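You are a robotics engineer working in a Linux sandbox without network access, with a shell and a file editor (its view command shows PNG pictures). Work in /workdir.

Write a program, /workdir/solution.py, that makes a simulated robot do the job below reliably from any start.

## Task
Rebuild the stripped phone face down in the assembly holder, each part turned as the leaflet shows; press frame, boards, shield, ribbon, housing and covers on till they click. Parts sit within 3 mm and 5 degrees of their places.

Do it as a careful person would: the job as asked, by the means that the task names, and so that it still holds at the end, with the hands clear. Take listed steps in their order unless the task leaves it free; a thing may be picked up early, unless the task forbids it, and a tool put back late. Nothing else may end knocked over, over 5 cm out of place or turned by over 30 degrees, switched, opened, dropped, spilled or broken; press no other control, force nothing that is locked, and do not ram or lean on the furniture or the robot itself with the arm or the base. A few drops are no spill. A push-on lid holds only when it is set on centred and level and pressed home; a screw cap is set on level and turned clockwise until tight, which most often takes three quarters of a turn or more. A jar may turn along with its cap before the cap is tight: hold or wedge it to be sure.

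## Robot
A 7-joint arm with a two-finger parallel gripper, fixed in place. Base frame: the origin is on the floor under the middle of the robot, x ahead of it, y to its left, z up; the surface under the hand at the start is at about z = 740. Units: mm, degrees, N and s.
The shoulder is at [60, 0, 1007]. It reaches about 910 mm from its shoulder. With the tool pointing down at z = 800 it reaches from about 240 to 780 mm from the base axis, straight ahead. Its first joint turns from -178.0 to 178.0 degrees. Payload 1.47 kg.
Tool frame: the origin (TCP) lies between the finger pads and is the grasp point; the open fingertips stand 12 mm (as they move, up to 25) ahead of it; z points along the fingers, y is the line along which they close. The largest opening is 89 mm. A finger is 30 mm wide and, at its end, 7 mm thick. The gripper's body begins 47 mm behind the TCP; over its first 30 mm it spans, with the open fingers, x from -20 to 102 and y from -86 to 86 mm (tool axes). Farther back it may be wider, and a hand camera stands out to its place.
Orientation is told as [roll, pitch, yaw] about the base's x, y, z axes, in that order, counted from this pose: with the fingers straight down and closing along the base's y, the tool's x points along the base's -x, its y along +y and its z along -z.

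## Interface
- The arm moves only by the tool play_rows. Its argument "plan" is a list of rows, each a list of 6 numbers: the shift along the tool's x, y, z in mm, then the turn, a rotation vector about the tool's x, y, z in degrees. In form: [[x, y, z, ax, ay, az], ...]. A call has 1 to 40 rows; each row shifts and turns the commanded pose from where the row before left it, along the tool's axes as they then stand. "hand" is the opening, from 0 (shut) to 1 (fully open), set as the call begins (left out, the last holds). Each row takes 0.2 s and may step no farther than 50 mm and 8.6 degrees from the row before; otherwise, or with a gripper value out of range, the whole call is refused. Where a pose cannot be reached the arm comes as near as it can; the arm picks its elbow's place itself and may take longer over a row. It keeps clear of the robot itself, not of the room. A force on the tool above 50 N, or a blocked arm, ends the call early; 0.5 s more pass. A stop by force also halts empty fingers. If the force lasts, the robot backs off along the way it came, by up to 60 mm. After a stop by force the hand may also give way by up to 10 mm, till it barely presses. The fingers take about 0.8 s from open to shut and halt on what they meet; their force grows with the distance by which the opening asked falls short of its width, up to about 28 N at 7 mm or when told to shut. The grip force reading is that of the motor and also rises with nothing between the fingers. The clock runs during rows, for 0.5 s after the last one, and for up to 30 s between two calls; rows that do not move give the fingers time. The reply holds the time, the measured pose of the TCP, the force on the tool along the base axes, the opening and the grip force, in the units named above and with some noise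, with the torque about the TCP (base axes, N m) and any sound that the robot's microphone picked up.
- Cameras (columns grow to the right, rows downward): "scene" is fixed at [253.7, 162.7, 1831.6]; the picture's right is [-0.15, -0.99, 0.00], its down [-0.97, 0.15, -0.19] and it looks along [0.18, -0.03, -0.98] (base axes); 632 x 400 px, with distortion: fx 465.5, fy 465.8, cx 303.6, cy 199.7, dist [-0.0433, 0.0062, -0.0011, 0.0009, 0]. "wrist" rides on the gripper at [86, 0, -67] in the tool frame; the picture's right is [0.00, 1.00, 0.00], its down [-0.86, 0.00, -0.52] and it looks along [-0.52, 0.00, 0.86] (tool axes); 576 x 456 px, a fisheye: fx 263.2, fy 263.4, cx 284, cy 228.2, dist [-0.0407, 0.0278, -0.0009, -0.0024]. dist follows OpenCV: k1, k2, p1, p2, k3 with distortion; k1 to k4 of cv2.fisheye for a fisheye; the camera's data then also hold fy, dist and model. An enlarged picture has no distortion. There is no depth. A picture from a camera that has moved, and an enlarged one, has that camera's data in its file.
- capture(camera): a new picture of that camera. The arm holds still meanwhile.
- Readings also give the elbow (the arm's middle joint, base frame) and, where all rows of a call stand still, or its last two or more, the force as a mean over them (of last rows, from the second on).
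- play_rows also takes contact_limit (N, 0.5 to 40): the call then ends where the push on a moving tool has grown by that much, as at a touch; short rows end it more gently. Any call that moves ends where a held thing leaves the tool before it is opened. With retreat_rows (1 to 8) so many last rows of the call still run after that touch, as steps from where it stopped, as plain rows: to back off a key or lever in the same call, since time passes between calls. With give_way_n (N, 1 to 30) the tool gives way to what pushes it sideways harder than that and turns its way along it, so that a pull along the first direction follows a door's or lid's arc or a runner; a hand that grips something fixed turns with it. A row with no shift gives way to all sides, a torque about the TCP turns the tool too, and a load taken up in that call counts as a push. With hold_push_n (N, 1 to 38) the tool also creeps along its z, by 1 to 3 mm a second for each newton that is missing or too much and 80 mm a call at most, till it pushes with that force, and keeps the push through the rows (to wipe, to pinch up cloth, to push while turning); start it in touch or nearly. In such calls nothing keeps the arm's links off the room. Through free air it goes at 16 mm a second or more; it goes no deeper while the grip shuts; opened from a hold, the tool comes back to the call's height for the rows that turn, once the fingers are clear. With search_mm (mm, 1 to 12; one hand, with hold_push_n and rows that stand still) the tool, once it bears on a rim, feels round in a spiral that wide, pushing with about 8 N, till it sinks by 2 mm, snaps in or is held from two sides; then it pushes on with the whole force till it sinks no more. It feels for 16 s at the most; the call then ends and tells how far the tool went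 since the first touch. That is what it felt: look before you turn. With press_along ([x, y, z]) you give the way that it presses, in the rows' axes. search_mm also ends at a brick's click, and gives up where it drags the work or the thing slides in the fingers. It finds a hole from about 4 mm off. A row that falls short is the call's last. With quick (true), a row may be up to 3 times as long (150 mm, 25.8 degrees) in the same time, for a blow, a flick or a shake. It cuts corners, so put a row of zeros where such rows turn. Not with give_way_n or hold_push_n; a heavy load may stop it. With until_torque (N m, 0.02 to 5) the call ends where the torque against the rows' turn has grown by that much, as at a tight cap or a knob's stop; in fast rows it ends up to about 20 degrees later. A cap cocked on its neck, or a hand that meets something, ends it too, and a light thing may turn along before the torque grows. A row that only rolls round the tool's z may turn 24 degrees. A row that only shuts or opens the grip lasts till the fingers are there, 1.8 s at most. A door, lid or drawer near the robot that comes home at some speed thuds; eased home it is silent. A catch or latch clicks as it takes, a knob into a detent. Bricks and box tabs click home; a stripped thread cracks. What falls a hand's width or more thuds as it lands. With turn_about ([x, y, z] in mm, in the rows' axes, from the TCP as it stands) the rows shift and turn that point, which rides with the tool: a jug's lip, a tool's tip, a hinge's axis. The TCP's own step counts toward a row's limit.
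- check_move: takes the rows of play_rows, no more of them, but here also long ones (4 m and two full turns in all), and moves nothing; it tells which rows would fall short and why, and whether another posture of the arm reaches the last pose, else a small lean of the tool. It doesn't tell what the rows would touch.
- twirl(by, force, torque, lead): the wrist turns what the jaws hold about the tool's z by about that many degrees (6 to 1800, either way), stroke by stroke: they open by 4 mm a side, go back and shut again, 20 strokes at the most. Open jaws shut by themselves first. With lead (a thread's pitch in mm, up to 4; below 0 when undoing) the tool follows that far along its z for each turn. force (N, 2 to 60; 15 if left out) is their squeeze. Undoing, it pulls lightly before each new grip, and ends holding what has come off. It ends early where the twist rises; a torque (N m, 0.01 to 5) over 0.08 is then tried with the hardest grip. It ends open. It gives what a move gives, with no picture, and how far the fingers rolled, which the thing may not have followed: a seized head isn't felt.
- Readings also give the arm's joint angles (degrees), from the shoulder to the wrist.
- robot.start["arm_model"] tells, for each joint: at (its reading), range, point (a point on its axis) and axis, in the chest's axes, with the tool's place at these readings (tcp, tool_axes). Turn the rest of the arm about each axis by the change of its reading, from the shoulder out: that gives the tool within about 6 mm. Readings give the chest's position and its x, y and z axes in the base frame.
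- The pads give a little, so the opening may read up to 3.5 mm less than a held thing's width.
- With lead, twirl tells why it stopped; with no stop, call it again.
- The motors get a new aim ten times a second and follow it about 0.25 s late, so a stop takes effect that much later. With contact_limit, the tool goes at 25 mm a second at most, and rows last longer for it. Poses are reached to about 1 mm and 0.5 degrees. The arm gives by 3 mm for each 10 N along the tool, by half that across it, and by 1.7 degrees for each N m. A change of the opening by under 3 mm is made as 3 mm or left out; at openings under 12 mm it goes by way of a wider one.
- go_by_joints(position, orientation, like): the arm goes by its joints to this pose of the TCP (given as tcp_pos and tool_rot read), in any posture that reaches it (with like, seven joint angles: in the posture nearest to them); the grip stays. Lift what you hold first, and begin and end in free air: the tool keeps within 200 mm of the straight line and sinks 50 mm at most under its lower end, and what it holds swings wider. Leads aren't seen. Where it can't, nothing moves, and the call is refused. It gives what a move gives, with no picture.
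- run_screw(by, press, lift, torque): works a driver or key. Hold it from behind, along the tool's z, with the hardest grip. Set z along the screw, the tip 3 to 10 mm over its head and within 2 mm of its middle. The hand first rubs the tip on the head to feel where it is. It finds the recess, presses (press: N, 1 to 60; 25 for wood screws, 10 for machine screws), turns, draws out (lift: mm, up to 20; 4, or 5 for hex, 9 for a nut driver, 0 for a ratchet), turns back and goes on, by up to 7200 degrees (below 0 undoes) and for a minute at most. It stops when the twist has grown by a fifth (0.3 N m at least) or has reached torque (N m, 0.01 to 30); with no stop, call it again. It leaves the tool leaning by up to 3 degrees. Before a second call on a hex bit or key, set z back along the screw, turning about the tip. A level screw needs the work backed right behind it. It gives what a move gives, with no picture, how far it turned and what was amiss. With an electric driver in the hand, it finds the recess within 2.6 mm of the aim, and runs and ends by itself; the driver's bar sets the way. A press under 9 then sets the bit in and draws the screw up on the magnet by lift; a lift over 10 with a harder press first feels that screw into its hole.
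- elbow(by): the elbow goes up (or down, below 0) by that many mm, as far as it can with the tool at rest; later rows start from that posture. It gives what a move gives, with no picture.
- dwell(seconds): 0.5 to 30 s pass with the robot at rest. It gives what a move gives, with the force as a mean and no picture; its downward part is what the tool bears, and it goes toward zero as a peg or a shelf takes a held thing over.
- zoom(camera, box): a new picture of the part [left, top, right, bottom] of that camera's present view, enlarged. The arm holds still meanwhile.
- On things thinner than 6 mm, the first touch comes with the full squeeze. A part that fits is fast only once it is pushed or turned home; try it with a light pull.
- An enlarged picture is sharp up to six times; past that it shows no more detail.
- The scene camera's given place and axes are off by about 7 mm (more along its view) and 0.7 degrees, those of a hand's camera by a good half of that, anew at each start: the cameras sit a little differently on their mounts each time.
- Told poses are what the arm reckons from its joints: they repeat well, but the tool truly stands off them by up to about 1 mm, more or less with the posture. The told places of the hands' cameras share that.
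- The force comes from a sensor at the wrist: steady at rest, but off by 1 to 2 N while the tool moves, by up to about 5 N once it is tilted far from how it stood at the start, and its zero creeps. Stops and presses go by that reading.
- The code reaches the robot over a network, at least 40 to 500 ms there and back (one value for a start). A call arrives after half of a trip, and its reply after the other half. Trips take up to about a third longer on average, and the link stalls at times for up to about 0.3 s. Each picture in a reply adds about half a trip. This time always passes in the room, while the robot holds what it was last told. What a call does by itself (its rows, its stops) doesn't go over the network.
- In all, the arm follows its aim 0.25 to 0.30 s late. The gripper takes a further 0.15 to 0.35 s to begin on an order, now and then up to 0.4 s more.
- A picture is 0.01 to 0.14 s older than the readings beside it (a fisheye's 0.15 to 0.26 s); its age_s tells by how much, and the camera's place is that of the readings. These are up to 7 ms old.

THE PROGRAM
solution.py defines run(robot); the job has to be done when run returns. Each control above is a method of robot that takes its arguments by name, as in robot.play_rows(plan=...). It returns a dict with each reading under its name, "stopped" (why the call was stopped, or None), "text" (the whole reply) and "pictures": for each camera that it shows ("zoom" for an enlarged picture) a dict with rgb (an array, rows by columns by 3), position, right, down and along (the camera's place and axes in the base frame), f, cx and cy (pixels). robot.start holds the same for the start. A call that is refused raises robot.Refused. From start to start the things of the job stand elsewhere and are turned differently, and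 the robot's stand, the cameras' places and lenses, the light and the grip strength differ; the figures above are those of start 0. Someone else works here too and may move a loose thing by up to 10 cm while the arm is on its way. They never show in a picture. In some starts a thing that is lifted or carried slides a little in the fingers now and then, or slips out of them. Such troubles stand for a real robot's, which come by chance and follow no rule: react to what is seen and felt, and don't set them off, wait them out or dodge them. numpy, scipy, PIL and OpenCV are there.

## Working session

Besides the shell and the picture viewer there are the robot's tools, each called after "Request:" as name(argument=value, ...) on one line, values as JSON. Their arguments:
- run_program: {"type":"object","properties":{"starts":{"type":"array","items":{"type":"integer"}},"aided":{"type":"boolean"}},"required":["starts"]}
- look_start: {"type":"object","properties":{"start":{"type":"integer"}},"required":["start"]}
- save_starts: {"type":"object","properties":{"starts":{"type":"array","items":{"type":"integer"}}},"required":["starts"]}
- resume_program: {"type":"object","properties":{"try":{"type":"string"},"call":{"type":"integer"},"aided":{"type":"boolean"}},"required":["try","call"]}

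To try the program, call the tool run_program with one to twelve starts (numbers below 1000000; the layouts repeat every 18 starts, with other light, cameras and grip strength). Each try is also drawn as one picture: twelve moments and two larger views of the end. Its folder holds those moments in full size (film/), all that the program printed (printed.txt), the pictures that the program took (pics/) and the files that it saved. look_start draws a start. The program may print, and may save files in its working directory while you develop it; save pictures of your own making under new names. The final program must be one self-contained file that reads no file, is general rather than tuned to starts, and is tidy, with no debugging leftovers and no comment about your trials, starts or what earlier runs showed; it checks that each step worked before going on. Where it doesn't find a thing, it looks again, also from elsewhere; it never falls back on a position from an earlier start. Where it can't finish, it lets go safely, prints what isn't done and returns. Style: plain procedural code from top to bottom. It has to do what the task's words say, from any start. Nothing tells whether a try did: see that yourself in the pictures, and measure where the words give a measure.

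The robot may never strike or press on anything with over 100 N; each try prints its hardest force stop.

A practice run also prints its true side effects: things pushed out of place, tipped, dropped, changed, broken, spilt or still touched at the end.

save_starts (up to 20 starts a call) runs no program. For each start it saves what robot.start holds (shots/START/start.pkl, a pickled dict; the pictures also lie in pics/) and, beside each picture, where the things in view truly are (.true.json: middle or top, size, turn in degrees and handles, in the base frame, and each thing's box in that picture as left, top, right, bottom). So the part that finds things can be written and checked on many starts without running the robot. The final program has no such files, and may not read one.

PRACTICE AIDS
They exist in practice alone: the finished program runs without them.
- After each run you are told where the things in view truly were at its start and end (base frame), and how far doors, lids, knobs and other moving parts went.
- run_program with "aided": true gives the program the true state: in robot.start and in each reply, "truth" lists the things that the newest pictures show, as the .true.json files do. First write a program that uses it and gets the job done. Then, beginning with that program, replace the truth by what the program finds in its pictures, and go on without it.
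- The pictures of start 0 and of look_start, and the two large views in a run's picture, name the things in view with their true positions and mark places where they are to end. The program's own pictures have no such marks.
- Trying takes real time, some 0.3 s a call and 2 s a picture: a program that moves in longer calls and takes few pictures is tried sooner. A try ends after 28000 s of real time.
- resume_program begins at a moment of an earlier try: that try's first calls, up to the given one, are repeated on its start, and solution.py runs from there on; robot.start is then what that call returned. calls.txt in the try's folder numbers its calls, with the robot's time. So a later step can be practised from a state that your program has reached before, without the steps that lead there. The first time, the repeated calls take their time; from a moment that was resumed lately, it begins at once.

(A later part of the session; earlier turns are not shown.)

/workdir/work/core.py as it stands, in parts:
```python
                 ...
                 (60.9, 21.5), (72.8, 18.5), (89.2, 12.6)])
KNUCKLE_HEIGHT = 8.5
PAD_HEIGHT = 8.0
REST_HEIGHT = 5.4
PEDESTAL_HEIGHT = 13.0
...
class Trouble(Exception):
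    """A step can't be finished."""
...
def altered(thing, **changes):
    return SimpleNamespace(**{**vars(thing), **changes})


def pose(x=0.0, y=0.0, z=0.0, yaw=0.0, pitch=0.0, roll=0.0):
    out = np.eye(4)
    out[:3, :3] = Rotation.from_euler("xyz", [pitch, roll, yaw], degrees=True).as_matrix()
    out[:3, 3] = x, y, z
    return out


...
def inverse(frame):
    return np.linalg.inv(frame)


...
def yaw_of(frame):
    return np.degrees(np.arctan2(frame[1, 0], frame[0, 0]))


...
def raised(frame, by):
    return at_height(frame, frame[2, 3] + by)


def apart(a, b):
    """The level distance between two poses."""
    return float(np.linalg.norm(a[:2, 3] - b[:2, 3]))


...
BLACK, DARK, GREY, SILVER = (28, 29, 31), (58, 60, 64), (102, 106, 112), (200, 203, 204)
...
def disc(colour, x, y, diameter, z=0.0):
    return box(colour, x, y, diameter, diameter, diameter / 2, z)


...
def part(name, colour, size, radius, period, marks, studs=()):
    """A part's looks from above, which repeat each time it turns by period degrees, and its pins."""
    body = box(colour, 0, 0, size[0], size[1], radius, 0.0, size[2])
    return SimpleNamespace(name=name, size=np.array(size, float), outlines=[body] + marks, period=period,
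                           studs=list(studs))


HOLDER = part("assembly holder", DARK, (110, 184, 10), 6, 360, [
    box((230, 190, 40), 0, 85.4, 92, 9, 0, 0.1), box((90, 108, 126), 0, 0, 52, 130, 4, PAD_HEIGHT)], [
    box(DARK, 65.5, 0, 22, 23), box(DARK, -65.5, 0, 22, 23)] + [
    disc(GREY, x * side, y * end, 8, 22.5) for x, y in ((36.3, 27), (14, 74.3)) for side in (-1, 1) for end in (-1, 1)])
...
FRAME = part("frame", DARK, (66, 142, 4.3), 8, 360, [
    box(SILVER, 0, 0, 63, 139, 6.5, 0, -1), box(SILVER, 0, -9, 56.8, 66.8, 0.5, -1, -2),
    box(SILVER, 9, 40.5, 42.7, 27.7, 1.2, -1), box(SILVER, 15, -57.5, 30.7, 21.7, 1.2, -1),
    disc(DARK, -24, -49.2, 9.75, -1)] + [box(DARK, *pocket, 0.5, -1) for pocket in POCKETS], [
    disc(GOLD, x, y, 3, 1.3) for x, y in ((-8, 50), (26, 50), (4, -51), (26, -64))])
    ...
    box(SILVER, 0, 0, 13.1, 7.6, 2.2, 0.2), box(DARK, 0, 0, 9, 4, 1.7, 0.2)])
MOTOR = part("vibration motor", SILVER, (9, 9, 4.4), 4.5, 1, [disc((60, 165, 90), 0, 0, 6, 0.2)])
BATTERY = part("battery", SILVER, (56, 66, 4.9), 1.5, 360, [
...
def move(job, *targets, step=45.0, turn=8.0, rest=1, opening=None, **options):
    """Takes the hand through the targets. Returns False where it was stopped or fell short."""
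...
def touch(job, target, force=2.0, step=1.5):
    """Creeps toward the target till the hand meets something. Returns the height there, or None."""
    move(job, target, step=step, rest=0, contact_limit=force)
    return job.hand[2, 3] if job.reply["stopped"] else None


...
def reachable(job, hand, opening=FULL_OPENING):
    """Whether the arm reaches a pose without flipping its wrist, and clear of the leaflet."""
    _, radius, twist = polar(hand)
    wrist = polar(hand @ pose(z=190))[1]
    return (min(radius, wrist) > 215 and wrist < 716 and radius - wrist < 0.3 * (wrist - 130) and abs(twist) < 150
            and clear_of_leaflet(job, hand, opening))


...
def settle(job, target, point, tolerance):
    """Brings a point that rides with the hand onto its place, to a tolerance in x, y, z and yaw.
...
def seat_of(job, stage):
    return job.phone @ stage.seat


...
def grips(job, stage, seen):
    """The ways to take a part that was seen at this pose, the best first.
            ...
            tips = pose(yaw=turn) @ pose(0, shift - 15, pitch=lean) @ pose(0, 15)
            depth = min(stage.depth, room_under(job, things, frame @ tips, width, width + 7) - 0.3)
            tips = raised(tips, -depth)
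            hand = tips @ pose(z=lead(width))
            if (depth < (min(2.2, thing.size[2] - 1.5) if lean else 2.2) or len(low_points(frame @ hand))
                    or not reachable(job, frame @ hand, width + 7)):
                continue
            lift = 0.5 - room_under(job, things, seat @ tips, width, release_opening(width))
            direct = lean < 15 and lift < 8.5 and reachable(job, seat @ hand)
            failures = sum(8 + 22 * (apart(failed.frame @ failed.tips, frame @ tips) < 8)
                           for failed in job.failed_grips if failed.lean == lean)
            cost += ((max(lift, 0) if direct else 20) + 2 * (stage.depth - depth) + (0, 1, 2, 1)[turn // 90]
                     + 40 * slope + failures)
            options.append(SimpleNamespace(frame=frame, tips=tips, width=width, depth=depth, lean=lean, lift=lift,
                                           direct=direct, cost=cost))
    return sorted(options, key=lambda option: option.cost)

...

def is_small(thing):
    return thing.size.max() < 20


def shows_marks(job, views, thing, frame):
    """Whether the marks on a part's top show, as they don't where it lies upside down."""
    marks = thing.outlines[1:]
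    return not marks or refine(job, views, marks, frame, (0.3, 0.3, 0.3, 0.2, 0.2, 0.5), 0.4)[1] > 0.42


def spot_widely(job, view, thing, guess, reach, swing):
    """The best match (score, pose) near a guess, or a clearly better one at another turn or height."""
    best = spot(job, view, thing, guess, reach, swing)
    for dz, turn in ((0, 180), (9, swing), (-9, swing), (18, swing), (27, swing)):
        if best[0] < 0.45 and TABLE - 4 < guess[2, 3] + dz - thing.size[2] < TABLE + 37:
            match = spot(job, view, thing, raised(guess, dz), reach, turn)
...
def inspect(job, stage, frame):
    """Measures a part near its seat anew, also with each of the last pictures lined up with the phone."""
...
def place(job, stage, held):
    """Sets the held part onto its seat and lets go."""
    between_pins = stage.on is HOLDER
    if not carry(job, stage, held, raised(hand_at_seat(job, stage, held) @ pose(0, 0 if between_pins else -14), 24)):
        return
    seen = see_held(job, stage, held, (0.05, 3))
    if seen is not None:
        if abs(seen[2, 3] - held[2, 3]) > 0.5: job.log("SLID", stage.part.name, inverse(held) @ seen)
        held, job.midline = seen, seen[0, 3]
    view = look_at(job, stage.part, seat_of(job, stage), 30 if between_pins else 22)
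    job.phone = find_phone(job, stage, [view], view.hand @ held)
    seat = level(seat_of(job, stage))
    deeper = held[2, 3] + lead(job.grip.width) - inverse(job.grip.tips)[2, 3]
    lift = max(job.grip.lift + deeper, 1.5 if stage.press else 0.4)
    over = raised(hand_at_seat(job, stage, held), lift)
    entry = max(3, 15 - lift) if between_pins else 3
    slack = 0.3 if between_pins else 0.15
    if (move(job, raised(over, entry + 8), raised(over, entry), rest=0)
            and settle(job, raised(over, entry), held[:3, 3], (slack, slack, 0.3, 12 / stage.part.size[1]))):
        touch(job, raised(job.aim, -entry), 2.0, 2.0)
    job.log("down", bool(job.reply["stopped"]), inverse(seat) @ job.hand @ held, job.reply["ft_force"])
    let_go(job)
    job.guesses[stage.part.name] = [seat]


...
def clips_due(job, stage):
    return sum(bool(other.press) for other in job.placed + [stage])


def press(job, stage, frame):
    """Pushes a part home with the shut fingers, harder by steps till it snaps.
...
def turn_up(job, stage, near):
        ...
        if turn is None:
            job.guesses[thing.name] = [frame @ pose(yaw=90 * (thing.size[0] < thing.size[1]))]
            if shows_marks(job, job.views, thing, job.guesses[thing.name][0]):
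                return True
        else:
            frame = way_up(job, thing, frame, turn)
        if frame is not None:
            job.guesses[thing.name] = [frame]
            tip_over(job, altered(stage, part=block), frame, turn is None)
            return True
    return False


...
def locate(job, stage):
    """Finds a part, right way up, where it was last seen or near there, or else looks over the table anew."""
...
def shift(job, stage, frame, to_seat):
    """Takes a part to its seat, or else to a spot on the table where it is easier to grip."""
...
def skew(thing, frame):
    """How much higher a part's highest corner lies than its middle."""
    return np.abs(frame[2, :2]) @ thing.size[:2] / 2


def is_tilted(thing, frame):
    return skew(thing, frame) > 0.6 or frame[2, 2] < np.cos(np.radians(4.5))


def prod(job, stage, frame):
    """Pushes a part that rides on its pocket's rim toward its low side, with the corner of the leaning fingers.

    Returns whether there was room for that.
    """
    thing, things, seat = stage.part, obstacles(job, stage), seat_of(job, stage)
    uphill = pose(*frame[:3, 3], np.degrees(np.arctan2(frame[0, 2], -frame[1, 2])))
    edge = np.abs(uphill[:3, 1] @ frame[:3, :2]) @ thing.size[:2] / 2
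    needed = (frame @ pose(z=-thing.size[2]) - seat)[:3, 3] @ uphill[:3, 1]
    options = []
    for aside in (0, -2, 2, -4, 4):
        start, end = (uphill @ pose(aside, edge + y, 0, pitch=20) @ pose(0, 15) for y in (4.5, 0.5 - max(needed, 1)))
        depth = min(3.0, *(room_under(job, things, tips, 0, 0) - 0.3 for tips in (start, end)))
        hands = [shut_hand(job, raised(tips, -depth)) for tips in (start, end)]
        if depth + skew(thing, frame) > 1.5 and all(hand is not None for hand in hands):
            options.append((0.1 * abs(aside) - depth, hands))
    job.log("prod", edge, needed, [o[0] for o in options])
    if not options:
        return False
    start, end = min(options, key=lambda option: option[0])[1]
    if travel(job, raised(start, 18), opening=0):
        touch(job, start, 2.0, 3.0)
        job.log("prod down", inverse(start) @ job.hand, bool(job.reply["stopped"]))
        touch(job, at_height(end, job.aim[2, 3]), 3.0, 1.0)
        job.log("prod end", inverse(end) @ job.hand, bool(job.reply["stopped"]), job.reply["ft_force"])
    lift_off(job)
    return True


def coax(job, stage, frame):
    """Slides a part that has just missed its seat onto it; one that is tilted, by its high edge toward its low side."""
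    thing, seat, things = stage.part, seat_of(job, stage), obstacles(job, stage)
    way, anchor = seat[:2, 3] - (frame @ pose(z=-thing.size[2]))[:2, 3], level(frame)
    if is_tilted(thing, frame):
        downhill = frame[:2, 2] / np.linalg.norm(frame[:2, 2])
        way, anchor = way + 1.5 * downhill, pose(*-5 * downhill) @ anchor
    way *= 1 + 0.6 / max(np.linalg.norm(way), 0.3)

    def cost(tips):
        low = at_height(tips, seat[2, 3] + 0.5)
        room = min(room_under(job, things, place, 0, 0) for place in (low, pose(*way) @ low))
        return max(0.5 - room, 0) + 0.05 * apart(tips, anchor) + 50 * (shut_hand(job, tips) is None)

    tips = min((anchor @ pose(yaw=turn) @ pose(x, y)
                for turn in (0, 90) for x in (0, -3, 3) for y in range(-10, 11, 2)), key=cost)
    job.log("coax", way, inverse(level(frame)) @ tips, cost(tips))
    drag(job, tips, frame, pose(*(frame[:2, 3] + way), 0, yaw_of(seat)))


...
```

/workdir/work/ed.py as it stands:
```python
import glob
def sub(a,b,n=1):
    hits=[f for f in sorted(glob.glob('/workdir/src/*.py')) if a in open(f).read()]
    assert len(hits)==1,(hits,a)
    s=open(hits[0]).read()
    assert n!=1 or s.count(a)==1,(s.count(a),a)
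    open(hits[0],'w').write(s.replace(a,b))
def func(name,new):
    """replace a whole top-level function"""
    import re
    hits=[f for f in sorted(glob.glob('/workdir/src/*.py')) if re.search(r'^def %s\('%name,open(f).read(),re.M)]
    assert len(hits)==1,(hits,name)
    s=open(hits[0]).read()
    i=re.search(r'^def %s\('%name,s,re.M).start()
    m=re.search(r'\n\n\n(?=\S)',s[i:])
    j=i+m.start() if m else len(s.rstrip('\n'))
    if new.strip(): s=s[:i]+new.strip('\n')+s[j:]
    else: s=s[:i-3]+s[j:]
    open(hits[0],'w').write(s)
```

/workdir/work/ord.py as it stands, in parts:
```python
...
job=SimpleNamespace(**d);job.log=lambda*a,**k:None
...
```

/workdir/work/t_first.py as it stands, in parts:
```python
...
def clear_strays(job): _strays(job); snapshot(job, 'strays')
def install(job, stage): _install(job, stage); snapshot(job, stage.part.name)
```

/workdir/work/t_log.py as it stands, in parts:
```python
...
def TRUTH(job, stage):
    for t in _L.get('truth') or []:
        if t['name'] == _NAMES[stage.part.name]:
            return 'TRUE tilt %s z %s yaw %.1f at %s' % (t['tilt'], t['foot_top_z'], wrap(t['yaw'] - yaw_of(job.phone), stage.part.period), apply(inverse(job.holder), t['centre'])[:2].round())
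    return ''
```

```bash
cd /workdir; ls runs | tail -8; ls runs/044*; cat work/dn.py; python3 work/dn.py 041 042 044 | tail -60
```

```text
043_start83
043_start84
043_start85
043_start86
043_start87
044_start79
044_start80
044_start82
runs/044_start79:
calls.txt
film
film.png
job_back_plate.pkl
job_battery.pkl
job_ear_speaker.pkl
job_frame.pkl
job_gold_camera.pkl
job_headphone_jack.pkl
job_housing.pkl
job_large_board.pkl
job_large_camera.pkl
job_lens_cover.pkl
job_loudspeaker.pkl
job_ribbon.pkl
job_screen.pkl
job_selfie_camera.pkl
job_shield.pkl
job_small_board.pkl
job_strays.pkl
job_survey.pkl
job_vibration_motor.pkl
log.txt
moves.pkl
pics
printed.txt
solution.py
v001.pkl
v002.pkl
v003.pkl
v004.pkl
v005.pkl
v006.pkl
v007.pkl
v008.pkl
v009.pkl
v010.pkl
v011.pkl
v012.pkl
v013.pkl
v014.pkl
v015.pkl
v016.pkl
v017.pkl
v018.pkl
v019.pkl
v020.pkl
v021.pkl
v022.pkl
v023.pkl
v024.pkl
v025.pkl
v026.pkl
v027.pkl
v028.pkl
v029.pkl
v030.pkl
v031.pkl
v032.pkl
v033.pkl
v034.pkl
v035.pkl
v036.pkl
v037.pkl
v038.pkl
v039.pkl
v040.pkl
v041.pkl
v042.pkl
v043.pkl
v044.pkl
v045.pkl
v046.pkl
v047.pkl
v048.pkl
v049.pkl
v050.pkl
v051.pkl
v052.pkl
v053.pkl
v054.pkl
v055.pkl
v056.pkl
v057.pkl
v058.pkl
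v059.pkl
v060.pkl
v061.pkl
v062.pkl
v063.pkl
v064.pkl
v065.pkl
v066.pkl
v067.pkl
v068.pkl
v069.pkl
v070.pkl
v071.pkl
v072.pkl
v073.pkl
v074.pkl
v075.pkl
v076.pkl
v077.pkl
v078.pkl
v079.pkl
v080.pkl

runs/044_start80:
calls.txt
film
film.png
job_ear_speaker.pkl
job_frame.pkl
job_gold_camera.pkl
job_large_board.pkl
job_large_camera.pkl
job_screen.pkl
job_selfie_camera.pkl
job_small_board.pkl
job_strays.pkl
job_survey.pkl
job_vibration_motor.pkl
log.txt
moves.pkl
pics
printed.txt
solution.py
v001.pkl
v002.pkl
v003.pkl
v004.pkl
v005.pkl
v006.pkl
v007.pkl
v008.pkl
v009.pkl
v010.pkl
v011.pkl
v012.pkl
v013.pkl
v014.pkl
v015.pkl
v016.pkl
v017.pkl
v018.pkl
v019.pkl
v020.pkl
v021.pkl
v022.pkl
v023.pkl
v024.pkl
v025.pkl
v026.pkl
v027.pkl
v028.pkl
v029.pkl
v030.pkl
v031.pkl
v032.pkl
v033.pkl
v034.pkl
v035.pkl
v036.pkl
v037.pkl
v038.pkl
v039.pkl
v040.pkl
v041.pkl
v042.pkl
v043.pkl
v044.pkl
v045.pkl
v046.pkl
v047.pkl
v048.pkl
v049.pkl
v050.pkl
v051.pkl
v052.pkl
v053.pkl
v054.pkl
v055.pkl
v056.pkl
v057.pkl
v058.pkl
v059.pkl

runs/044_start82:
calls.txt
film
film.png
job_back_plate.pkl
job_battery.pkl
job_ear_speaker.pkl
job_frame.pkl
job_gold_camera.pkl
job_headphone_jack.pkl
job_housing.pkl
job_large_board.pkl
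job_large_camera.pkl
job_lens_cover.pkl
job_loudspeaker.pkl
job_ribbon.pkl
job_screen.pkl
job_selfie_camera.pkl
job_shield.pkl
job_small_board.pkl
job_strays.pkl
job_survey.pkl
job_vibration_motor.pkl
log.txt
moves.pkl
pics
printed.txt
solution.py
v001.pkl
v002.pkl
v003.pkl
v004.pkl
v005.pkl
v006.pkl
v007.pkl
v008.pkl
v009.pkl
v010.pkl
v011.pkl
v012.pkl
v013.pkl
v014.pkl
v015.pkl
v016.pkl
v017.pkl
v018.pkl
v019.pkl
v020.pkl
v021.pkl
v022.pkl
v023.pkl
v024.pkl
v025.pkl
v026.pkl
v027.pkl
v028.pkl
v029.pkl
v030.pkl
v031.pkl
v032.pkl
v033.pkl
v034.pkl
v035.pkl
v036.pkl
v037.pkl
v038.pkl
v039.pkl
v040.pkl
v041.pkl
v042.pkl
v043.pkl
v044.pkl
v045.pkl
v046.pkl
v047.pkl
v048.pkl
v049.pkl
v050.pkl
v051.pkl
v052.pkl
v053.pkl
v054.pkl
v055.pkl
v056.pkl
v057.pkl
v058.pkl
v059.pkl
v060.pkl
v061.pkl
v062.pkl
v063.pkl
v064.pkl
v065.pkl
v066.pkl
v067.pkl
v068.pkl
v069.pkl
v070.pkl
v071.pkl
v072.pkl
v073.pkl
v074.pkl
v075.pkl
v076.pkl
v077.pkl
v078.pkl
v079.pkl
"""per part: drop height, release error, outcome"""
import glob,re,sys,numpy as np,collections
R=collections.defaultdict(list)
for d in sorted(sum((glob.glob('/workdir/runs/%s_*'%r) for r in sys.argv[1:]),[])):
    try:L=open(d+'/log.txt').read().split('\n')
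    except: continue
    dn=None
    for l in L:
        m=re.search(r' grip \((\S+) (\S+) (\S+) \| (\S+) \| (\S+)',l)
        if m: g=list(map(float,m.groups()))
        m=re.search(r' held ([a-z ]+) ',l)
        if m: name=m.group(1)
        m=re.search(r' down (\w+) \((\S+) (\S+) (\S+) \| (\S+) \| (\S+) (\S+)\)',l)
        if m: dn=list(map(float,m.groups()[1:]));continue
        if dn is None: continue
        m=re.search(r' placed ([a-z ]+) (\d) \((\S+) (\S+) (\S+) \| (\S+) \| (\S+) (\S+)\)',l)
        if m: R[name].append((d[-11:],g,dn,list(map(float,m.groups()[2:]))));dn=None
        elif ' guesses ' in l: R[name].append((d[-11:],g,dn,[9]*6));dn=None
for n,rs in R.items():
    D=np.array([r[2] for r in rs]);P=np.array([r[3] for r in rs])
    bad=(np.hypot(P[:,0],P[:,1])>1.2)|(np.hypot(P[:,4],P[:,5])>4.5)
    print('%-16s n %d bad %d  drop %.1f..%.1f  err sd %.2f %.2f'%(n,len(rs),bad.sum(),*np.percentile(D[:,2],[5,95]),D[:,0].std(),D[:,1].std()),collections.Counter((int(abs(r[1][3]))%180,int(abs(r[1][4])>1)) for r in rs).most_common(4))
    for r,b in zip(rs,bad):
        if b: print('     ',r[0],r[1],r[2],r[3])
print()
for n,rs in R.items():
    D=np.array([r[2] for r in rs]);P=np.array([r[3] for r in rs]);G=np.array([r[1] for r in rs])
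    ok=(np.hypot(P[:,0],P[:,1])<1.2)&(np.hypot(P[:,4],P[:,5])<4.5)&(abs(G[:,4])<1)
    if ok.sum()<5: continue
    print('%-16s'%n,'down mean',D[ok,:2].mean(0).round(2),'placed mean',P[ok,:2].mean(0).round(2),'sd',P[ok,:2].std(0).round(2),'range',P[ok,:2].min(0),P[ok,:2].max(0),'corr %.2f %.2f'%tuple(np.corrcoef(D[ok,i],P[ok,i])[0,1] for i in (0,1)),'yaw sd %.1f'%P[ok,3].std())
screen           n 27 bad 0  drop 0.3..1.1  err sd 0.23 0.25 [((0, 0), 27)]
frame            n 27 bad 0  drop 3.4..8.0  err sd 0.25 0.18 [((0, 0), 27)]
large board      n 27 bad 0  drop 5.2..7.3  err sd 0.18 0.17 [((0, 0), 21), ((90, 0), 6)]
small board      n 27 bad 0  drop 4.7..7.2  err sd 0.15 0.25 [((0, 0), 27)]
gold camera      n 27 bad 3  drop 5.2..6.3  err sd 0.20 0.18 [((0, 0), 25), ((90, 0), 2)]
      042_start65 [0.0, 7.0, -6.5, 0.0, 0.0] [0.03, -0.11, 4.91, -0.11, 0.3, -0.4] [-0.15, 0.13, 0.77, -0.41, -9.1, 0.8]
      042_start71 [0.0, 7.0, -6.5, 0.0, 0.0] [0.04, -0.04, 5.15, -0.18, 0.6, 0.1] [0.24, -0.5, 0.93, -0.08, -12.7, -0.0]
      042_start73 [0.0, 7.0, -6.5, 0.0, 0.0] [-0.0, -0.04, 5.29, -0.29, -0.1, 0.2] [0.0, -0.54, 0.86, 0.97, -12.7, 0.4]
large camera     n 27 bad 0  drop 4.5..5.9  err sd 0.14 0.17 [((0, 0), 27)]
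ear speaker      n 27 bad 4  drop 4.5..7.0  err sd 0.13 0.23 [((0, 0), 27)]
      041_start62 [0.0, -4.0, -6.5, 0.0, 0.0] [-0.06, -0.5, 7.76, 0.06, -0.7, 0.6] [-1.1, -0.12, 1.01, 0.29, -0.2, 7.9]
      041_start63 [0.0, -6.0, -6.5, 0.0, 0.0] [0.02, 0.02, 6.67, -0.07, -0.2, -0.3] [-1.51, 0.34, 1.05, 0.68, -0.4, 7.4]
      042_start64 [0.0, -4.0, -6.5, 0.0, 0.0] [0.15, -0.14, 7.04, -0.15, -0.2, 0.3] [-0.85, 0.26, 1.02, -1.93, -0.5, 7.7]
      044_start80 [0.0, -6.0, -6.5, 0.0, 0.0] [-0.25, -0.36, 6.34, 0.1, -1.0, 0.2] [-0.67, 0.1, 0.98, 0.58, -0.6, 7.2]
selfie camera    n 26 bad 1  drop 4.3..6.5  err sd 0.19 0.22 [((0, 0), 26)]
      042_start72 [0.0, -8.0, -5.47, 0.0, 0.0] [0.07, -0.08, 6.62, 0.16, 0.7, 0.5] [-0.4, 0.63, 0.5, -0.96, -7.4, 0.8]
vibration motor  n 26 bad 6  drop 4.0..5.6  err sd 0.25 0.16 [((0, 0), 26)]
      041_start55 [0.0, 0.0, -6.5, 0.0, 0.0] [-0.21, -0.24, 4.63, 0.28, 1.8, -2.2] [-0.65, 0.15, 1.01, -0.96, 4.3, 22.4]
      042_start65 [0.0, 0.0, -6.5, 0.0, 0.0] [-0.2, 0.02, 4.67, 0.09, 2.5, -2.0] [0.37, 0.05, 0.8, 0.46, 7.6, -17.1]
      042_start70 [0.0, 0.0, -6.5, 0.0, 0.0] [-0.13, 0.08, 4.71, -0.07, 1.9, 1.5] [-0.65, 0.14, 1.15, -0.39, 3.4, 23.6]
      042_start72 [0.0, 0.0, -6.5, 0.0, 0.0] [-0.74, 0.13, 4.99, -0.28, 1.7, -2.5] [0.34, 0.04, 0.99, -0.55, 1.4, -19.8]
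      044_start80 [0.0, 0.0, -6.5, 0.0, 0.0] [-0.31, 0.05, 4.04, -0.05, 1.5, 0.5] [-0.07, 0.19, 0.69, 0.26, 14.9, 0.2]
      044_start82 [0.0, 0.0, -6.5, 0.0, 0.0] [-0.09, 0.14, 4.65, -0.07, 1.8, -0.3] [-0.01, 0.01, 0.57, 0.4, 3.7, -9.5]
loudspeaker      n 27 bad 3  drop 4.0..5.5  err sd 0.20 0.15 [((0, 0), 27)]
      042_start74 [0.0, 7.0, -6.5, 0.0, 0.0] [-0.12, 0.16, 4.68, 0.06, -1.2, 0.9] [-0.8, 0.22, 0.8, -0.14, -0.2, 7.0]
      044_start80 [0.0, 7.0, -6.5, 0.0, 0.0] [-0.12, -0.18, 4.42, -0.3, 0.3, 0.3] [-0.05, -1.02, 0.89, 0.01, -13.3, -0.4]
      044_start80 [0.0, 8.0, -2.92, 0.0, 0.0] [-0.36, -0.17, 3.71, 0.08, -7.1, -4.4] [-0.01, -0.78, 0.85, 0.79, -13.4, -0.5]
headphone jack   n 25 bad 3  drop 7.0..8.0  err sd 0.19 0.23 [((0, 0), 25)]
      041_start54 [0.0, 7.0, -6.5, 0.0, 0.0] [-0.37, -0.37, 7.97, -0.01, -0.7, 0.1] [0.09, 1.34, 1.64, 8.66, 10.5, 20.1]
      041_start59 [0.0, 7.0, -6.5, 0.0, 0.0] [0.24, 0.24, 7.45, 0.12, -0.9, 1.1] [-2.02, 2.71, 1.82, 4.21, 0.0, -0.1]
      042_start75 [0.0, 7.0, -6.5, 0.0, 0.0] [-0.01, 0.06, 7.51, 0.17, -2.0, -4.1] [-0.33, 0.32, 0.57, -0.23, -0.4, -22.5]
battery          n 25 bad 0  drop 4.5..5.9  err sd 0.15 0.17 [((0, 0), 24), ((0, 1), 1)]
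shield           n 24 bad 0  drop 4.3..5.8  err sd 0.18 0.24 [((0, 0), 24)]
ribbon           n 24 bad 0  drop 5.3..6.8  err sd 0.14 0.18 [((0, 0), 24)]
housing          n 24 bad 0  drop 2.9..4.1  err sd 0.21 0.21 [((0, 0), 24)]
back plate       n 24 bad 0  drop 4.3..7.7  err sd 0.28 0.27 [((0, 0), 24)]
lens cover       n 24 bad 0  drop 4.2..5.0  err sd 0.19 0.21 [((0, 0), 24)]

screen           down mean [-0.03  0.14] placed mean [-0.04  0.01] sd [0.21 0.22] range [-0.38 -0.38] [0.37 0.39] corr 0.64 0.63 yaw sd 0.1
frame            down mean [-0.01  0.09] placed mean [-0.02 -0.04] sd [0.16 0.16] range [-0.33 -0.4 ] [0.21 0.17] corr 0.27 0.12 yaw sd 0.2
large board      down mean [0.   0.05] placed mean [ 0.03 -0.03] sd [0.16 0.16] range [-0.36 -0.42] [0.39 0.26] corr 0.10 -0.12 yaw sd 0.4
small board      down mean [0.02 0.05] placed mean [ 0.05 -0.  ] sd [0.13 0.15] range [-0.23 -0.3 ] [0.31 0.3 ] corr 0.20 -0.10 yaw sd 0.8
gold camera      down mean [0.01 0.05] placed mean [ 0.04 -0.01] sd [0.25 0.29] range [-0.46 -0.48] [0.41 0.45] corr 0.05 -0.03 yaw sd 0.3
large camera     down mean [ 0.03 -0.06] placed mean [ 0.03 -0.04] sd [0.17 0.23] range [-0.24 -0.45] [0.41 0.48] corr 0.08 -0.24 yaw sd 0.6
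ear speaker      down mean [0.04 0.05] placed mean [ 0.05 -0.08] sd [0.23 0.17] range [-0.41 -0.45] [0.37 0.31] corr 0.28 0.15 yaw sd 1.0
selfie camera    down mean [ 0.03 -0.03] placed mean [-0.1  -0.03] sd [0.32 0.27] range [-0.63 -0.45] [0.44 0.51] corr 0.33 -0.31 yaw sd 1.0
vibration motor  down mean [0.04 0.02] placed mean [0.   0.14] sd [0.19 0.29] range [-0.28 -0.46] [0.39 0.53] corr 0.03 -0.31 yaw sd 0.3
loudspeaker      down mean [0.02 0.05] placed mean [ 0.01 -0.04] sd [0.21 0.33] range [-0.4  -0.96] [0.3  0.43] corr 0.49 0.25 yaw sd 0.4
headphone jack   down mean [-0.03  0.08] placed mean [-0.03 -0.02] sd [0.21 0.29] range [-0.52 -0.42] [0.33 0.44] corr 0.02 -0.32 yaw sd 0.6
battery          down mean [0.07 0.06] placed mean [-0.01 -0.02] sd [0.21 0.24] range [-0.39 -0.38] [0.31 0.51] corr 0.33 0.52 yaw sd 0.2
shield           down mean [-0.   -0.03] placed mean [0.08 0.01] sd [0.17 0.18] range [-0.21 -0.32] [0.39 0.35] corr 0.49 -0.09 yaw sd 0.9
ribbon           down mean [0.01 0.05] placed mean [0.1  0.04] sd [0.41 0.21] range [-0.37 -0.45] [0.86 0.37] corr -0.08 0.17 yaw sd 0.2
housing          down mean [0.02 0.06] placed mean [ 0.02 -0.16] sd [0.22 0.2 ] range [-0.34 -0.47] [0.41 0.32] corr 0.50 0.44 yaw sd 0.2
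back plate       down mean [-0.04 -0.04] placed mean [-0.12 -0.4 ] sd [0.31 0.2 ] range [-0.57 -0.77] [0.45 0.09] corr -0.26 -0.20 yaw sd 0.4
lens cover       down mean [-0.01  0.1 ] placed mean [ 0.09 -0.14] sd [0.12 0.15] range [-0.07 -0.5 ] [0.35 0.12] corr 0.36 0.18 yaw sd 0.4
```

```bash
cd /workdir; cat src/d_vision.py
```

```text
def blot(job, view, frame, xs, ys, zs):
    """Marks what a block hides in the picture."""
    pixels = np.clip(project(job, view, apply(frame, corners(xs, ys, zs))), -2e4, 2e4)
    cv2.fillConvexPoly(view.free, cv2.convexHull(pixels.astype(np.int32)), 0)


def blot_hand(job, view):
    view.free = np.ones(view.rgb.shape[:2], np.uint8)
    half, hand = view.opening / 2, view.hand @ pose(job.midline, 0, -lead(view.opening))
    for side in (-1, 1):
        blot(job, view, hand, side * np.array([half - 0.6, half + 8.5]), (-16, 14), (0, 42))
        blot(job, view, hand, side * np.array([half + 5, half + 16]), (-12, 12), (16, 42))
    view.free[max(0, int(view.centre[1] + view.f * np.tan(np.radians(26)))):] = 0


# ---------------------------------------------------------------- finding a part roughly

def trace(outline, step):
    """Points along a rounded outline, and the outward normals there."""
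    radius, inner = outline.radius, outline.half - outline.radius
    points, normals = [], []
    for quarter in range(4):
        normal = np.array([np.cos(quarter * np.pi / 2), np.sin(quarter * np.pi / 2)]).round()
        along = np.array([-normal[1], normal[0]])
        half = max(abs(along) @ inner - 0.2, 0)
        count = int(np.ceil(2 * half / step))
        for share in (np.arange(count) + 0.5) / max(count, 1):
            points.append(normal * (abs(normal) @ inner + radius) + along * half * (2 * share - 1))
            normals.append(normal)
        count = int(np.ceil(np.pi / 2 * radius / step)) if radius > 0.7 or not inner.any() else 0
        for angle in (quarter + (np.arange(count) + 0.5) / max(count, 1)) * np.pi / 2:
            normals.append(np.array([np.cos(angle), np.sin(angle)]))
            points.append(inner * (normal + along) + radius * normals[-1])
    return np.array(points) + outline.middle, np.array(normals)


def edge_model(outlines, step):
    """Rows of point, normal, the side from which it shows (0 for any) and the outline's number."""
    rows = []
    for number, outline in enumerate(outlines):
        points, normals = trace(outline, step)
        feet = [(outline.z - abs(outline.wall), np.sign(outline.wall))] if outline.wall else []
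        for z, side in [(outline.z, 0)] + feet:
            fill = np.ones((len(points), 1))
            rows.append(np.hstack([points, z * fill, normals, 0 * fill, side * fill, number * fill]))
    return np.vstack(rows)


def depth_inside(outline, points):
    """How far the points lie inside an outline (below 0 outside it)."""
    beyond = np.abs(points[..., :2] - outline.middle) - outline.half + outline.radius
    return outline.radius - np.linalg.norm(np.maximum(beyond, 0), axis=-1) - np.minimum(beyond.max(-1), 0)


def colour_model(thing, blur):
    """Points spread over a part's top, and the colours that they should show."""
    across = [np.linspace(-half + blur, half - blur, 23) for half in thing.size[:2] / 2]
    points = corners(*across, [0])
    colours, solid = np.zeros((len(points), 3)), depth_inside(thing.outlines[0], points) > 0.9 * blur
    for outline in thing.outlines:
        depth = depth_inside(outline, points)
        if outline.colour is None:
            solid &= depth < -blur
        else:
            cover = np.clip(0.5 + depth / blur / 2, 0, 1)[:, None]
            colours = colours * (1 - cover) + cover * outline.colour
            points[depth > 0, 2] = outline.z
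    return points[solid], colours[solid]


def likeness(seen, wanted):
    """How alike two lists of colours are (1 at the most), whatever the exposure."""
    def features(colours):
        red, green, blue = (colours / (colours.mean() + 25)).T
        shade = (red + green + blue) / 3
        return np.r_[shade - shade.mean(), red - green, blue - green]

    a, b, noise = features(seen.astype(float)), features(wanted), len(seen) * 0.13 ** 2
    return (a @ b + noise) / np.sqrt((a @ a + noise) * (b @ b + noise))


def facing(model, eye):
    """Which of the model's points show from an eye, given in the model's frame."""
    toward = eye - model[:, :3]
    slope = (toward * model[:, 3:6]).sum(1) / toward[:, 2]
    return (model[:, 6] == 0) | (slope * model[:, 6] > 0.3)


def plan_view(job, views, plane, half, scale, sharp=False):
    """The plane seen from above: its colours, and a field of the directions of its edges."""
    size = (2 * np.ceil(np.array(half) * scale)).astype(int) + 1
    to_plane = np.array([[1, 0, -(size[0] // 2)], [0, 1, -(size[1] // 2)], [0, 0, scale]])
    colours = np.zeros((size[1], size[0], 3), np.uint8)
    field = np.zeros((size[1], size[0], 2), np.float32)
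    best = np.zeros((size[1], size[0]), np.float32)
    for view in views:
        local = inverse(camera_pose(job, view)) @ plane
        pinhole = np.array([[view.f, 0, view.centre[0]], [0, view.f, view.centre[1]], [0, 0, 1]])
        warp = pinhole @ local[:3, [0, 1, 3]] @ to_plane
        flags = cv2.INTER_LINEAR | cv2.WARP_INVERSE_MAP
        blur = max(0.3, 0.4 * view.f / max(local[2, 3], 50) / scale)
        rgb = cv2.warpPerspective(cv2.GaussianBlur(view.rgb, (0, 0), blur), warp, tuple(size), flags=flags,
                                  borderMode=cv2.BORDER_REPLICATE)
        inside = cv2.distanceTransform(np.pad(view.free, 1), cv2.DIST_L1, 3)[1:-1, 1:-1]
        inside = cv2.warpPerspective(inside, warp, tuple(size), flags=flags)
        shade = cv2.GaussianBlur(np.log(rgb.astype(np.float32) + 40), (0, 0), 0.7)
        gx, gy = cv2.Sobel(shade, -1, 1, 0, scale=0.125), cv2.Sobel(shade, -1, 0, 1, scale=0.125)
        xx, yy, xy = (gx * gx).sum(2), (gy * gy).sum(2), (gx * gy).sum(2)
        strongest = (cv2.dilate(xx + yy, np.ones((3, 3))) if sharp else xx + yy) + 0.03 ** 2
        better = inside > best
        field[better] = (np.dstack([xx - yy, 2 * xy]) / strongest[..., None])[better]
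        colours[better], best[better] = rgb[better], inside[better]
    return colours, field, best > 0


def search(job, views, thing, plane, reach, swing, scale, count=1):
    """The best matches (score, pose) of a part within reach (mm) and swing (degrees) of a pose."""
    radius = np.linalg.norm(thing.size[:2]) / 2
    margin = int(np.ceil((radius + 5) * scale))
    near, sharp = np.max(reach) < 60, np.max(reach) < 2
    colours, field, seen = plan_view(job, views, plane, np.ones(2) * reach + margin / scale, scale, sharp)
    eye = apply(inverse(plane), camera_pose(job, views[0])[:3, 3])

    def cells_of(points):
        flat = points[:, :2] + (points[:, :2] - eye[:2]) * points[:, 2:] / (eye[2] - points[:, 2:])
        return np.round(flat * scale).astype(int)

    model = edge_model([o for o in thing.outlines if o.half.min() * scale > 1.4 and (near or o.z < 4)], 0.7 / scale)
    swing = min(swing, thing.period / 2)
    steps = int(np.ceil(2 * swing / np.degrees((1.0 if sharp else 1.8) / (radius * scale))))
    best, best_yaw = np.float32(-1), 0.0
    for yaw in ((np.arange(steps) + 0.5) / steps * 2 - 1) * swing:
        turned = pose(yaw=yaw)
        shown = model[facing(model, apply(inverse(turned), eye)) & (near | (model[:, 6] == 0))]
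        cells = np.clip(cells_of(apply(turned, shown[:, :3])) + margin, 0, 2 * margin)
        nx, ny, _ = apply(turned, shown[:, 3:6]).T
        number = shown[:, 7].astype(int)
        weights = np.bincount(number)[number] ** -0.3
        template = np.zeros((2 * margin + 1, 2 * margin + 1, 2), np.float32)
        np.add.at(template, (cells[:, 1], cells[:, 0]),
                  np.c_[nx * nx - ny * ny, 2 * nx * ny] * (weights / weights.sum())[:, None])
        score = cv2.matchTemplate(field, template, cv2.TM_CCORR)
        best, best_yaw = np.maximum(best, score), np.where(score > best, yaw, best_yaw)
    peaks = np.argwhere(best >= cv2.dilate(best, np.ones((3 if near else margin // 6 * 2 + 3,) * 2)))
    spots, wanted = colour_model(thing, max(0.5, 1.1 / scale))
    found = []
    for row, column in peaks[np.argsort(-best[tuple(peaks.T)])[:300]]:
        x, y = (np.array([column, row]) - np.array(best.shape[::-1]) // 2) / scale
        local = pose(x, y, 0, best_yaw[row, column])
        limit = np.array(seen.shape[::-1]) - 1
        cells = tuple(np.clip(cells_of(apply(local, spots)) + limit // 2, 0, limit).T[::-1])
        shown = seen[cells]
        if shown.mean() > 0.15:
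            score = best[row, column] / max(shown.mean(), 0.7) * likeness(colours[cells][shown], wanted[shown])
            found.append((score, plane @ local))
    return sorted(found, key=lambda match: -match[0])[:count]


def distinct(matches, gap):
    """The matches (score, pose), the best first, without those that lie within gap of a better one."""
    kept = []
    for score, frame in sorted(matches, key=lambda match: -match[0]):
        if all(apart(frame, other) > gap for _, other in kept):
            kept.append((score, frame))
    return kept


def spot(job, view, thing, guess, reach, swing):
    """The best match (score, pose) near a guess, to a fraction of a millimetre. A close fit decides between rivals."""
    radius = np.linalg.norm(thing.size[:2]) / 2
    rough = [(0.0, guess)]
    if reach > 2:
        rough = distinct(search(job, [view], thing, guess, reach, swing, min(3.0, 70 / radius), 40), 2.5)
    matches = [(max(score, fine), frame) for score, place in rough[:4] if score >= 0.5 * rough[0][0]
               for fine, frame in search(job, [view], thing, place, 1.8, max(1.0, 60 / radius), min(5.0, 240 / radius))]
    if len(matches) > 1:
        shares = [refine(job, [view], thing.outlines, frame, (1, 1, 0.1, 0.2, 0.2, 2), 0.6)[1] for _, frame in matches]
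        return matches[np.argmax(np.add(shares, [score for score, _ in matches]))]
    return matches[0] if matches else (0.0, guess)


# ---------------------------------------------------------------- measuring a part closely

def find_edges(job, view, model, frame, reach):
    """Looks across each edge of the model for the picture's edge, within reach (mm).

    Returns the model rows that should show, whether each was found, and for each the pixel where
    it lies, the direction across it, and the pixels to a millimetre in that direction.
    """
    model = model[facing(model, apply(inverse(frame), camera_pose(job, view)[:3, 3]))]
    pixels = project(job, view, apply(frame, model[:, :3]))
    cells = np.round(pixels).astype(int)
    inside = ((cells > 3) & (cells < np.array(view.free.shape[::-1]) - 4)).all(1)
    inside[inside] = view.free[cells[inside, 1], cells[inside, 0]] > 0
    model, pixels = model[inside], pixels[inside]
    if not len(model):
        return model, np.zeros(0, bool), pixels, pixels, np.zeros(0)
    along = project(job, view, apply(frame, model[:, :3] + 0.1 * np.cross([0, 0, 1], model[:, 3:6]))) - pixels
    along /= np.linalg.norm(along, axis=1)[:, None]
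    across = np.c_[along[:, 1], -along[:, 0]]
    outward = project(job, view, apply(frame, model[:, :3] + 0.1 * model[:, 3:6])) - pixels
    scale = np.abs((outward * across).sum(1)) / 0.1
    span = int(np.ceil(2 * reach * np.median(scale))) + 8
    offsets = np.arange(-span, span + 1) / 2
    spots = (pixels[:, None, None] + across[:, None, None] * offsets[:, None, None]
             + along[:, None, None] * np.array([-2.0, -1, 0, 1, 2])[:, None])
    spots = spots.reshape(len(model), -1, 2).astype(np.float32)
    profile = cv2.remap(view.rgb.astype(np.float32), spots[..., 0], spots[..., 1], cv2.INTER_LINEAR,
                        borderMode=cv2.BORDER_REPLICATE).reshape(len(model), -1, 5, 3).mean(2)
    rise = np.linalg.norm(profile[:, 6:] + profile[:, 5:-1] + profile[:, 4:-2]
                          - profile[:, 2:-4] - profile[:, 1:-5] - profile[:, :-6], axis=2) / 3
    before, middle, after, offsets = rise[:, :-2], rise[:, 1:-1], rise[:, 2:], offsets[4:-4]
    width = np.maximum(reach * scale, 1.2)[:, None]
    least = np.clip(0.12 * profile.mean((1, 2)), 2.5, 8)[:, None]
    merit = (np.sqrt(middle) * (middle >= np.maximum(before, after)) * (middle > least)
             * np.exp(-(offsets / width) ** 2) * (np.abs(offsets) < 1.2 * width))
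    pick = np.arange(len(model)), merit.argmax(1)
    curve = np.minimum(before[pick] - 2 * middle[pick] + after[pick], -1e-6)
    offset = offsets[pick[1]] + np.clip(0.25 * (before[pick] - after[pick]) / curve, -0.5, 0.5)
    return model, merit[pick] > 0, pixels + across * offset[:, None], across, scale


def misfit(job, view, frame, edges):
    """How far the found edges lie from the model (mm), and how that varies with part and camera."""
    model, _, pixels, across, scale = (item[edges[1]] for item in edges)
    to_camera = inverse(camera_pose(job, view)) @ frame
    local = apply(to_camera, model[:, :3])
    rays = local[:, :2] / local[:, 2:]
    error = ((pixels - view.centre - view.f * rays) * across).sum(1) / scale
    slope = np.c_[across, -(across * rays).sum(1)] * (view.f / local[:, 2] / scale)[:, None]
    own = slope @ to_camera[:3, :3]
    return error, np.c_[own, np.cross(model[:, :3], own)], -np.c_[slope, np.cross(local, slope)]


def refine(job, views, outlines, guess, spread, reach=0.8):
    """Fits a pose to the pictures. spread tells how far off the guess may be, along and about its axes.

    Returns the pose and the share of the model's edges that the pictures bear out.
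    """
    model = edge_model(outlines, np.clip(sum(o.half.sum() for o in outlines) / 150, 0.25, 1.2))
    prior = np.r_[spread[:3], np.radians(spread[3:])] ** -2.0
    frame, share = guess, 0.0
    for width in np.geomspace(reach, 0.3, 5):
        edges = [find_edges(job, view, model, frame, width) for view in views]
        for _ in range(4):
            fits = [misfit(job, view, frame, found) for view, found in zip(views, edges)]
            error, slopes = np.concatenate([fit[0] for fit in fits]), np.vstack([fit[1] for fit in fits])
            if len(error) < 12:
                return guess, 0.0
            weights = 1 / (1 + (error / (0.4 * width)) ** 2) * min(1, 60 / len(error)) / (0.2 * width) ** 2
            drift = inverse(guess) @ frame
            pull = prior * np.r_[drift[:3, 3], turn_of(drift)]
            step = np.linalg.solve(slopes.T * weights @ slopes + np.diag(prior), slopes.T @ (weights * error) - pull)
            frame = frame @ nudge(step)
        share = (np.abs(error - slopes @ step) < 0.25).sum() / sum(len(found[0]) for found in edges)
    return frame, share


def crossing(job, views, frames):
    """The point nearest to the lines of sight from the cameras through these poses."""
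    normal, right = np.zeros((3, 3)), np.zeros(3)
    for view, frame in zip(views, frames):
        ray = frame[:3, 3] - camera_pose(job, view)[:3, 3]
        across = np.eye(3) - np.outer(ray, ray) / (ray @ ray)
        normal, right = normal + across, right + across @ frame[:3, 3]
    return np.linalg.solve(normal + 1e-4 * np.eye(3), right + 1e-4 * frames[-1][:3, 3])


def tilted_round(frame, angle):
    return [frame @ pose(yaw=way) @ pose(pitch=angle) @ pose(yaw=-way) for way in range(0, 360, 45)]


def spot_steep(job, views, thing, planes):
    """The pose, at the tilt of one of the planes, that suits all the pictures best."""
    tries = [[spot(job, view, thing, plane, 6, 20) for view in views] for plane in planes]
    matches = max(tries, key=lambda matches: min(score for score, _ in matches))
    frame = max(matches, key=lambda match: match[0])[1].copy()
    frame[:3, 3] = crossing(job, views, [place for _, place in matches])
    return frame


def measure(job, views, thing, guess):
    """Fits a part's pose, level unless a tilt suits the pictures clearly better. Returns it and its share."""
    radius = np.linalg.norm(thing.size[:2]) / 2
    angle, reach = min(16, 400 / radius), max(1.2, radius / 15)

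    def fit_tilted(starts):
        fits = [refine(job, views, thing.outlines, start, (5, 5, 8, 8, 8, 5), reach) for start in starts]
        return refine(job, views, thing.outlines, max(fits, key=lambda fit: fit[1])[0], (3, 3, 3, 8, 8, 5))

    frame, share = refine(job, views, thing.outlines, level(guess), (3, 3, 3, 0.2, 0.2, 5))
    while share < 0.93:
        tilted = fit_tilted([frame] + tilted_round(frame, angle))
        if tilted[1] < share + 0.05 and share < 0.8:
            tilted = fit_tilted([spot_steep(job, views, thing, tilted_round(level(frame), 1.75 * angle))])
        if tilted[1] < share + 0.05:
            break
        frame, share = tilted
    return frame, share
```

```bash
cd /workdir; cp -r src work/src_v8; cd work; cat > e1.py <<'EOF'
from ed import *
sub('''MOTOR = part("vibration motor", SILVER, (9, 9, 4.4), 4.5, 1, [disc((60, 165, 90), 0, 0, 6, 0.2)])''',
    '''MOTOR = part("vibration motor", SILVER, (8.7, 8.7, 4.3), 4.35, 1, [disc((60, 165, 90), 0, 0, 6, 0.1)])''')
sub('''def is_small(thing):
    return thing.size.max() < 20


''','')
func('stage','''
def is_small(thing):
    return thing.size.max() < 20


def stage(thing, on, x, y, top, press=()):
    """A part's place: by what it is aligned, and where its top lies over the holder's pad.

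    press lists the spots at which it is pushed home. The fingertips reach depth below its top:
    not far on a part that goes into a pocket, so that it is let go close over the pocket.
    """
    pocketed = is_small(thing) and not press
    depth = 4.5 if pocketed else 8.0 if on is HOLDER else FIRM_DEPTH
    return SimpleNamespace(part=thing, on=on, seat=pose(x, y, top), press=press, pocketed=pocketed, depth=depth)
''')
sub('KNUCKLE_HEIGHT = 8.5\n','KNUCKLE_HEIGHT = 8.5\nFIRM_DEPTH = 6.5\n')
sub('altered(stage, part=block), frame, turn is None','altered(stage, part=block, depth=FIRM_DEPTH), frame, turn is None')
sub('''direct = lean < 15 and lift < 8.5 and reachable(job, seat @ hand)''','''direct = lean < 15 and slope < 0.1 and lift < 8.5 and reachable(job, seat @ hand)''')
sub('''    lift = max(job.grip.lift + deeper, 1.5 if stage.press else 0.4)
''','''    lift = max(job.grip.lift + deeper, 2.4 if stage.pocketed else 1.5 if stage.press else 0.4)
''')
sub('''    if (move(job, raised(over, entry + 8), raised(over, entry), rest=0)
            and settle(job, raised(over, entry), held[:3, 3], (slack, slack, 0.3, 12 / stage.part.size[1]))):
        touch(job, raised(job.aim, -entry), 2.0, 2.0)
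''','''    tolerance = slack, slack, 0.3, 12 / stage.part.size[1]
    if (move(job, raised(over, entry + 8), raised(over, entry), rest=0)
            and settle(job, raised(over, entry), held[:3, 3], tolerance)
            and touch(job, raised(job.aim, -entry), 2.0, 2.0) is None and stage.pocketed):
        settle(job, over, held[:3, 3], tolerance)
''')
sub('''    needed = (frame @ pose(z=-thing.size[2]) - seat)[:3, 3] @ uphill[:3, 1]
    options = []
    for aside in (0, -2, 2, -4, 4):
''','''    flank = np.abs(uphill[:3, 0] @ frame[:3, :2]) @ thing.size[:2] / 2
    needed = (frame @ pose(z=-thing.size[2]) - seat)[:3, 3] @ uphill[:3, 1]
    options = []
    for aside in np.arange(-round(flank) - 2, round(flank) + 3):
''')
sub('''for turn in (0, 90) for x in (0, -3, 3) for y in range(-10, 11, 2)), key=cost)''','''for turn in (0, 90) for x in range(-6, 7, 2) for y in range(-14, 15, 2)), key=cost)''')
func('install','''
def install(job, stage):
    """Brings a part onto its seat and presses it home, with a look after each step.

    Returns how many steps that took, other than presses.
    """
    name, presses, nudges = stage.part.name, 0, 0
    job.failed_grips, job.drags = [], []
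    for steps in range(16):
        frame = locate(job, stage)
        if apart(frame, seat_of(job, stage)) < 6:
            frame = inspect(job, stage, frame)
        off = inverse(seat_of(job, stage)) @ frame
        distance, turn, proud = np.hypot(*off[:2, 3]), abs(yaw_of(off)), off[2, 3]
        if distance < 6: job.log("placed", name, steps, off, job.clips - clips_due(job, stage), TRUTH(job, stage))
        flat = skew(stage.part, off) < 1.6 if stage.press else not is_tilted(stage.part, off)
        in_line = distance < 1.2 and turn < 4 and flat
        loose = stage.press and job.clips < clips_due(job, stage) and presses < 3
        if in_line and not loose and proud < (2.0 if stage.press else 1.2):
            break
        if in_line and loose and proud < 3:
            press(job, stage, frame)
            presses += 1
        elif distance < 5 and turn < 20 and not (nudges > 2 and grips(job, stage, frame)):
            on_rim = is_small(stage.part) and is_tilted(stage.part, off)
            if not (on_rim and nudges % 2 == 0 and prod(job, stage, frame)):
                coax(job, stage, frame)
            nudges += 1
        else:
            shift(job, stage, frame, True)
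            nudges = 0
    else:
        raise Trouble(f"the {name} couldn't be seated")
    if job.clips < clips_due(job, stage):
        print(f"The {name} lies flush, but no click was heard.")
        job.log("NOTE no click")
    if stage.part is FRAME:
        job.phone = frame @ inverse(stage.seat)
    job.clips = clips_due(job, stage)
    job.placed.append(stage)
    return steps - presses


def go_over_pockets(job):
    """Sees to it that the small parts, which nothing holds down yet, all still lie in their pockets."""
    for _ in range(3):
        steps = 0
        for stage in [other for other in job.placed if other.pocketed]:
            job.placed.remove(stage)
            job.log("RECHECK", stage.part.name)
            steps += install(job, stage)
        if not steps:
            break
''')
EOF
python3 e1.py; cat ord.py | head -30; cat t_first.py fin.py; grep -n "is_small" ../src/*.py | cut -c1-80
```

```text
import sys,pickle,itertools;sys.path.insert(0,'/workdir/work')
from core import *
import core
d=pickle.load(open('/workdir/runs/044_start79/job_small_board.pkl','rb'))
job=SimpleNamespace(**d);job.log=lambda*a,**k:None
S={s.part.name:s for s in STAGES}
base=[s for s in STAGES[:8]]
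for perm in itertools.permutations(['vibration motor','loudspeaker','headphone jack']):
    job.placed=list(base);job.pedestals=[];out=[]
    for n in perm:
        s=S[n];fr=at_height(level(job.guesses[n][0]),TABLE+13+s.part.size[2]);job.ground=(fr,np.ones((261,261),bool));job.failed_grips=[]
        g=grips(job,s,fr)[0];out.append('%s turn %d shift %.0f lift %.1f'%(n[:9],yaw_of(g.tips),np.hypot(*g.tips[:2,3]),g.lift));job.placed.append(s)
    print(' | '.join(out))
_begin, _survey, _strays, _install = begin, survey, clear_strays, install
def begin(robot):
    job = _L['job'] = _begin(Spy(robot)); return job
def survey(job): _survey(job); snapshot(job, 'survey')
def clear_strays(job): _strays(job); snapshot(job, 'strays')
def install(job, stage): _install(job, stage); snapshot(job, stage.part.name)
"""builds /workdir/work/final.py: the core without its log lines"""
import re,glob,ast,sys
src=''.join(open(f).read() for f in sorted(glob.glob('/workdir/src/*.py')))
out=[l for l in src.split('\n') if not re.match(r'\s*(if .*: )?job\.log(\(.*\)| = LOG)$',l)]
text='\n'.join(out)
assert 'job.log' not in text and 'LOG' not in text and 'TRUTH' not in text
tree=ast.parse(text)
open('/workdir/work/final.py','w').write(text)
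for i,l in enumerate(out,1):
    if len(l)>120: print('long',i,len(l),l.strip()[:70])
names=[n.id for n in ast.walk(tree) if isinstance(n,ast.Name) and isinstance(n.ctx,ast.Load)]
for n in tree.body:
    if isinstance(n,ast.FunctionDef):
        if n.name not in names and n.name!='run': print('unused function',n.name)
        loads={x.id for x in ast.walk(n) if isinstance(x,ast.Name) and isinstance(x.ctx,ast.Load)}
        for v in {x.id for x in ast.walk(n) if isinstance(x,ast.Name) and isinstance(x.ctx,ast.Store)}|{a.arg for a in n.args.args}:
            if v not in loads and v!='_': print('unused',n.name,v)
    if isinstance(n,ast.Assign):
        for x in ast.walk(n.targets[0]):
            if isinstance(x,ast.Name) and x.id not in names: print('unused const',x.id)
print(len(out),'lines')
../src/b_parts.py:75:def is_small(thing):
../src/b_parts.py:85:    pocketed = is_small(thing) and not press
../src/f_handle.py:160:    frame = level(seen) if is_small(thing) else seen
../src/f_handle.py:257:    least_score, least_share = (0.33, 0.64) if is_small(t
../src/f_handle.py:346:            if is_small(stage.part) and on_pedestal and n
../src/f_handle.py:644:        at_hand = is_small(thing) and turn_up(job, stage,
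../src/f_handle.py:669:        if is_small(stage.part) and (job.scores[name] < 0
../src/f_handle.py:764:            on_rim = is_small(stage.part) and is_tilted(s
```

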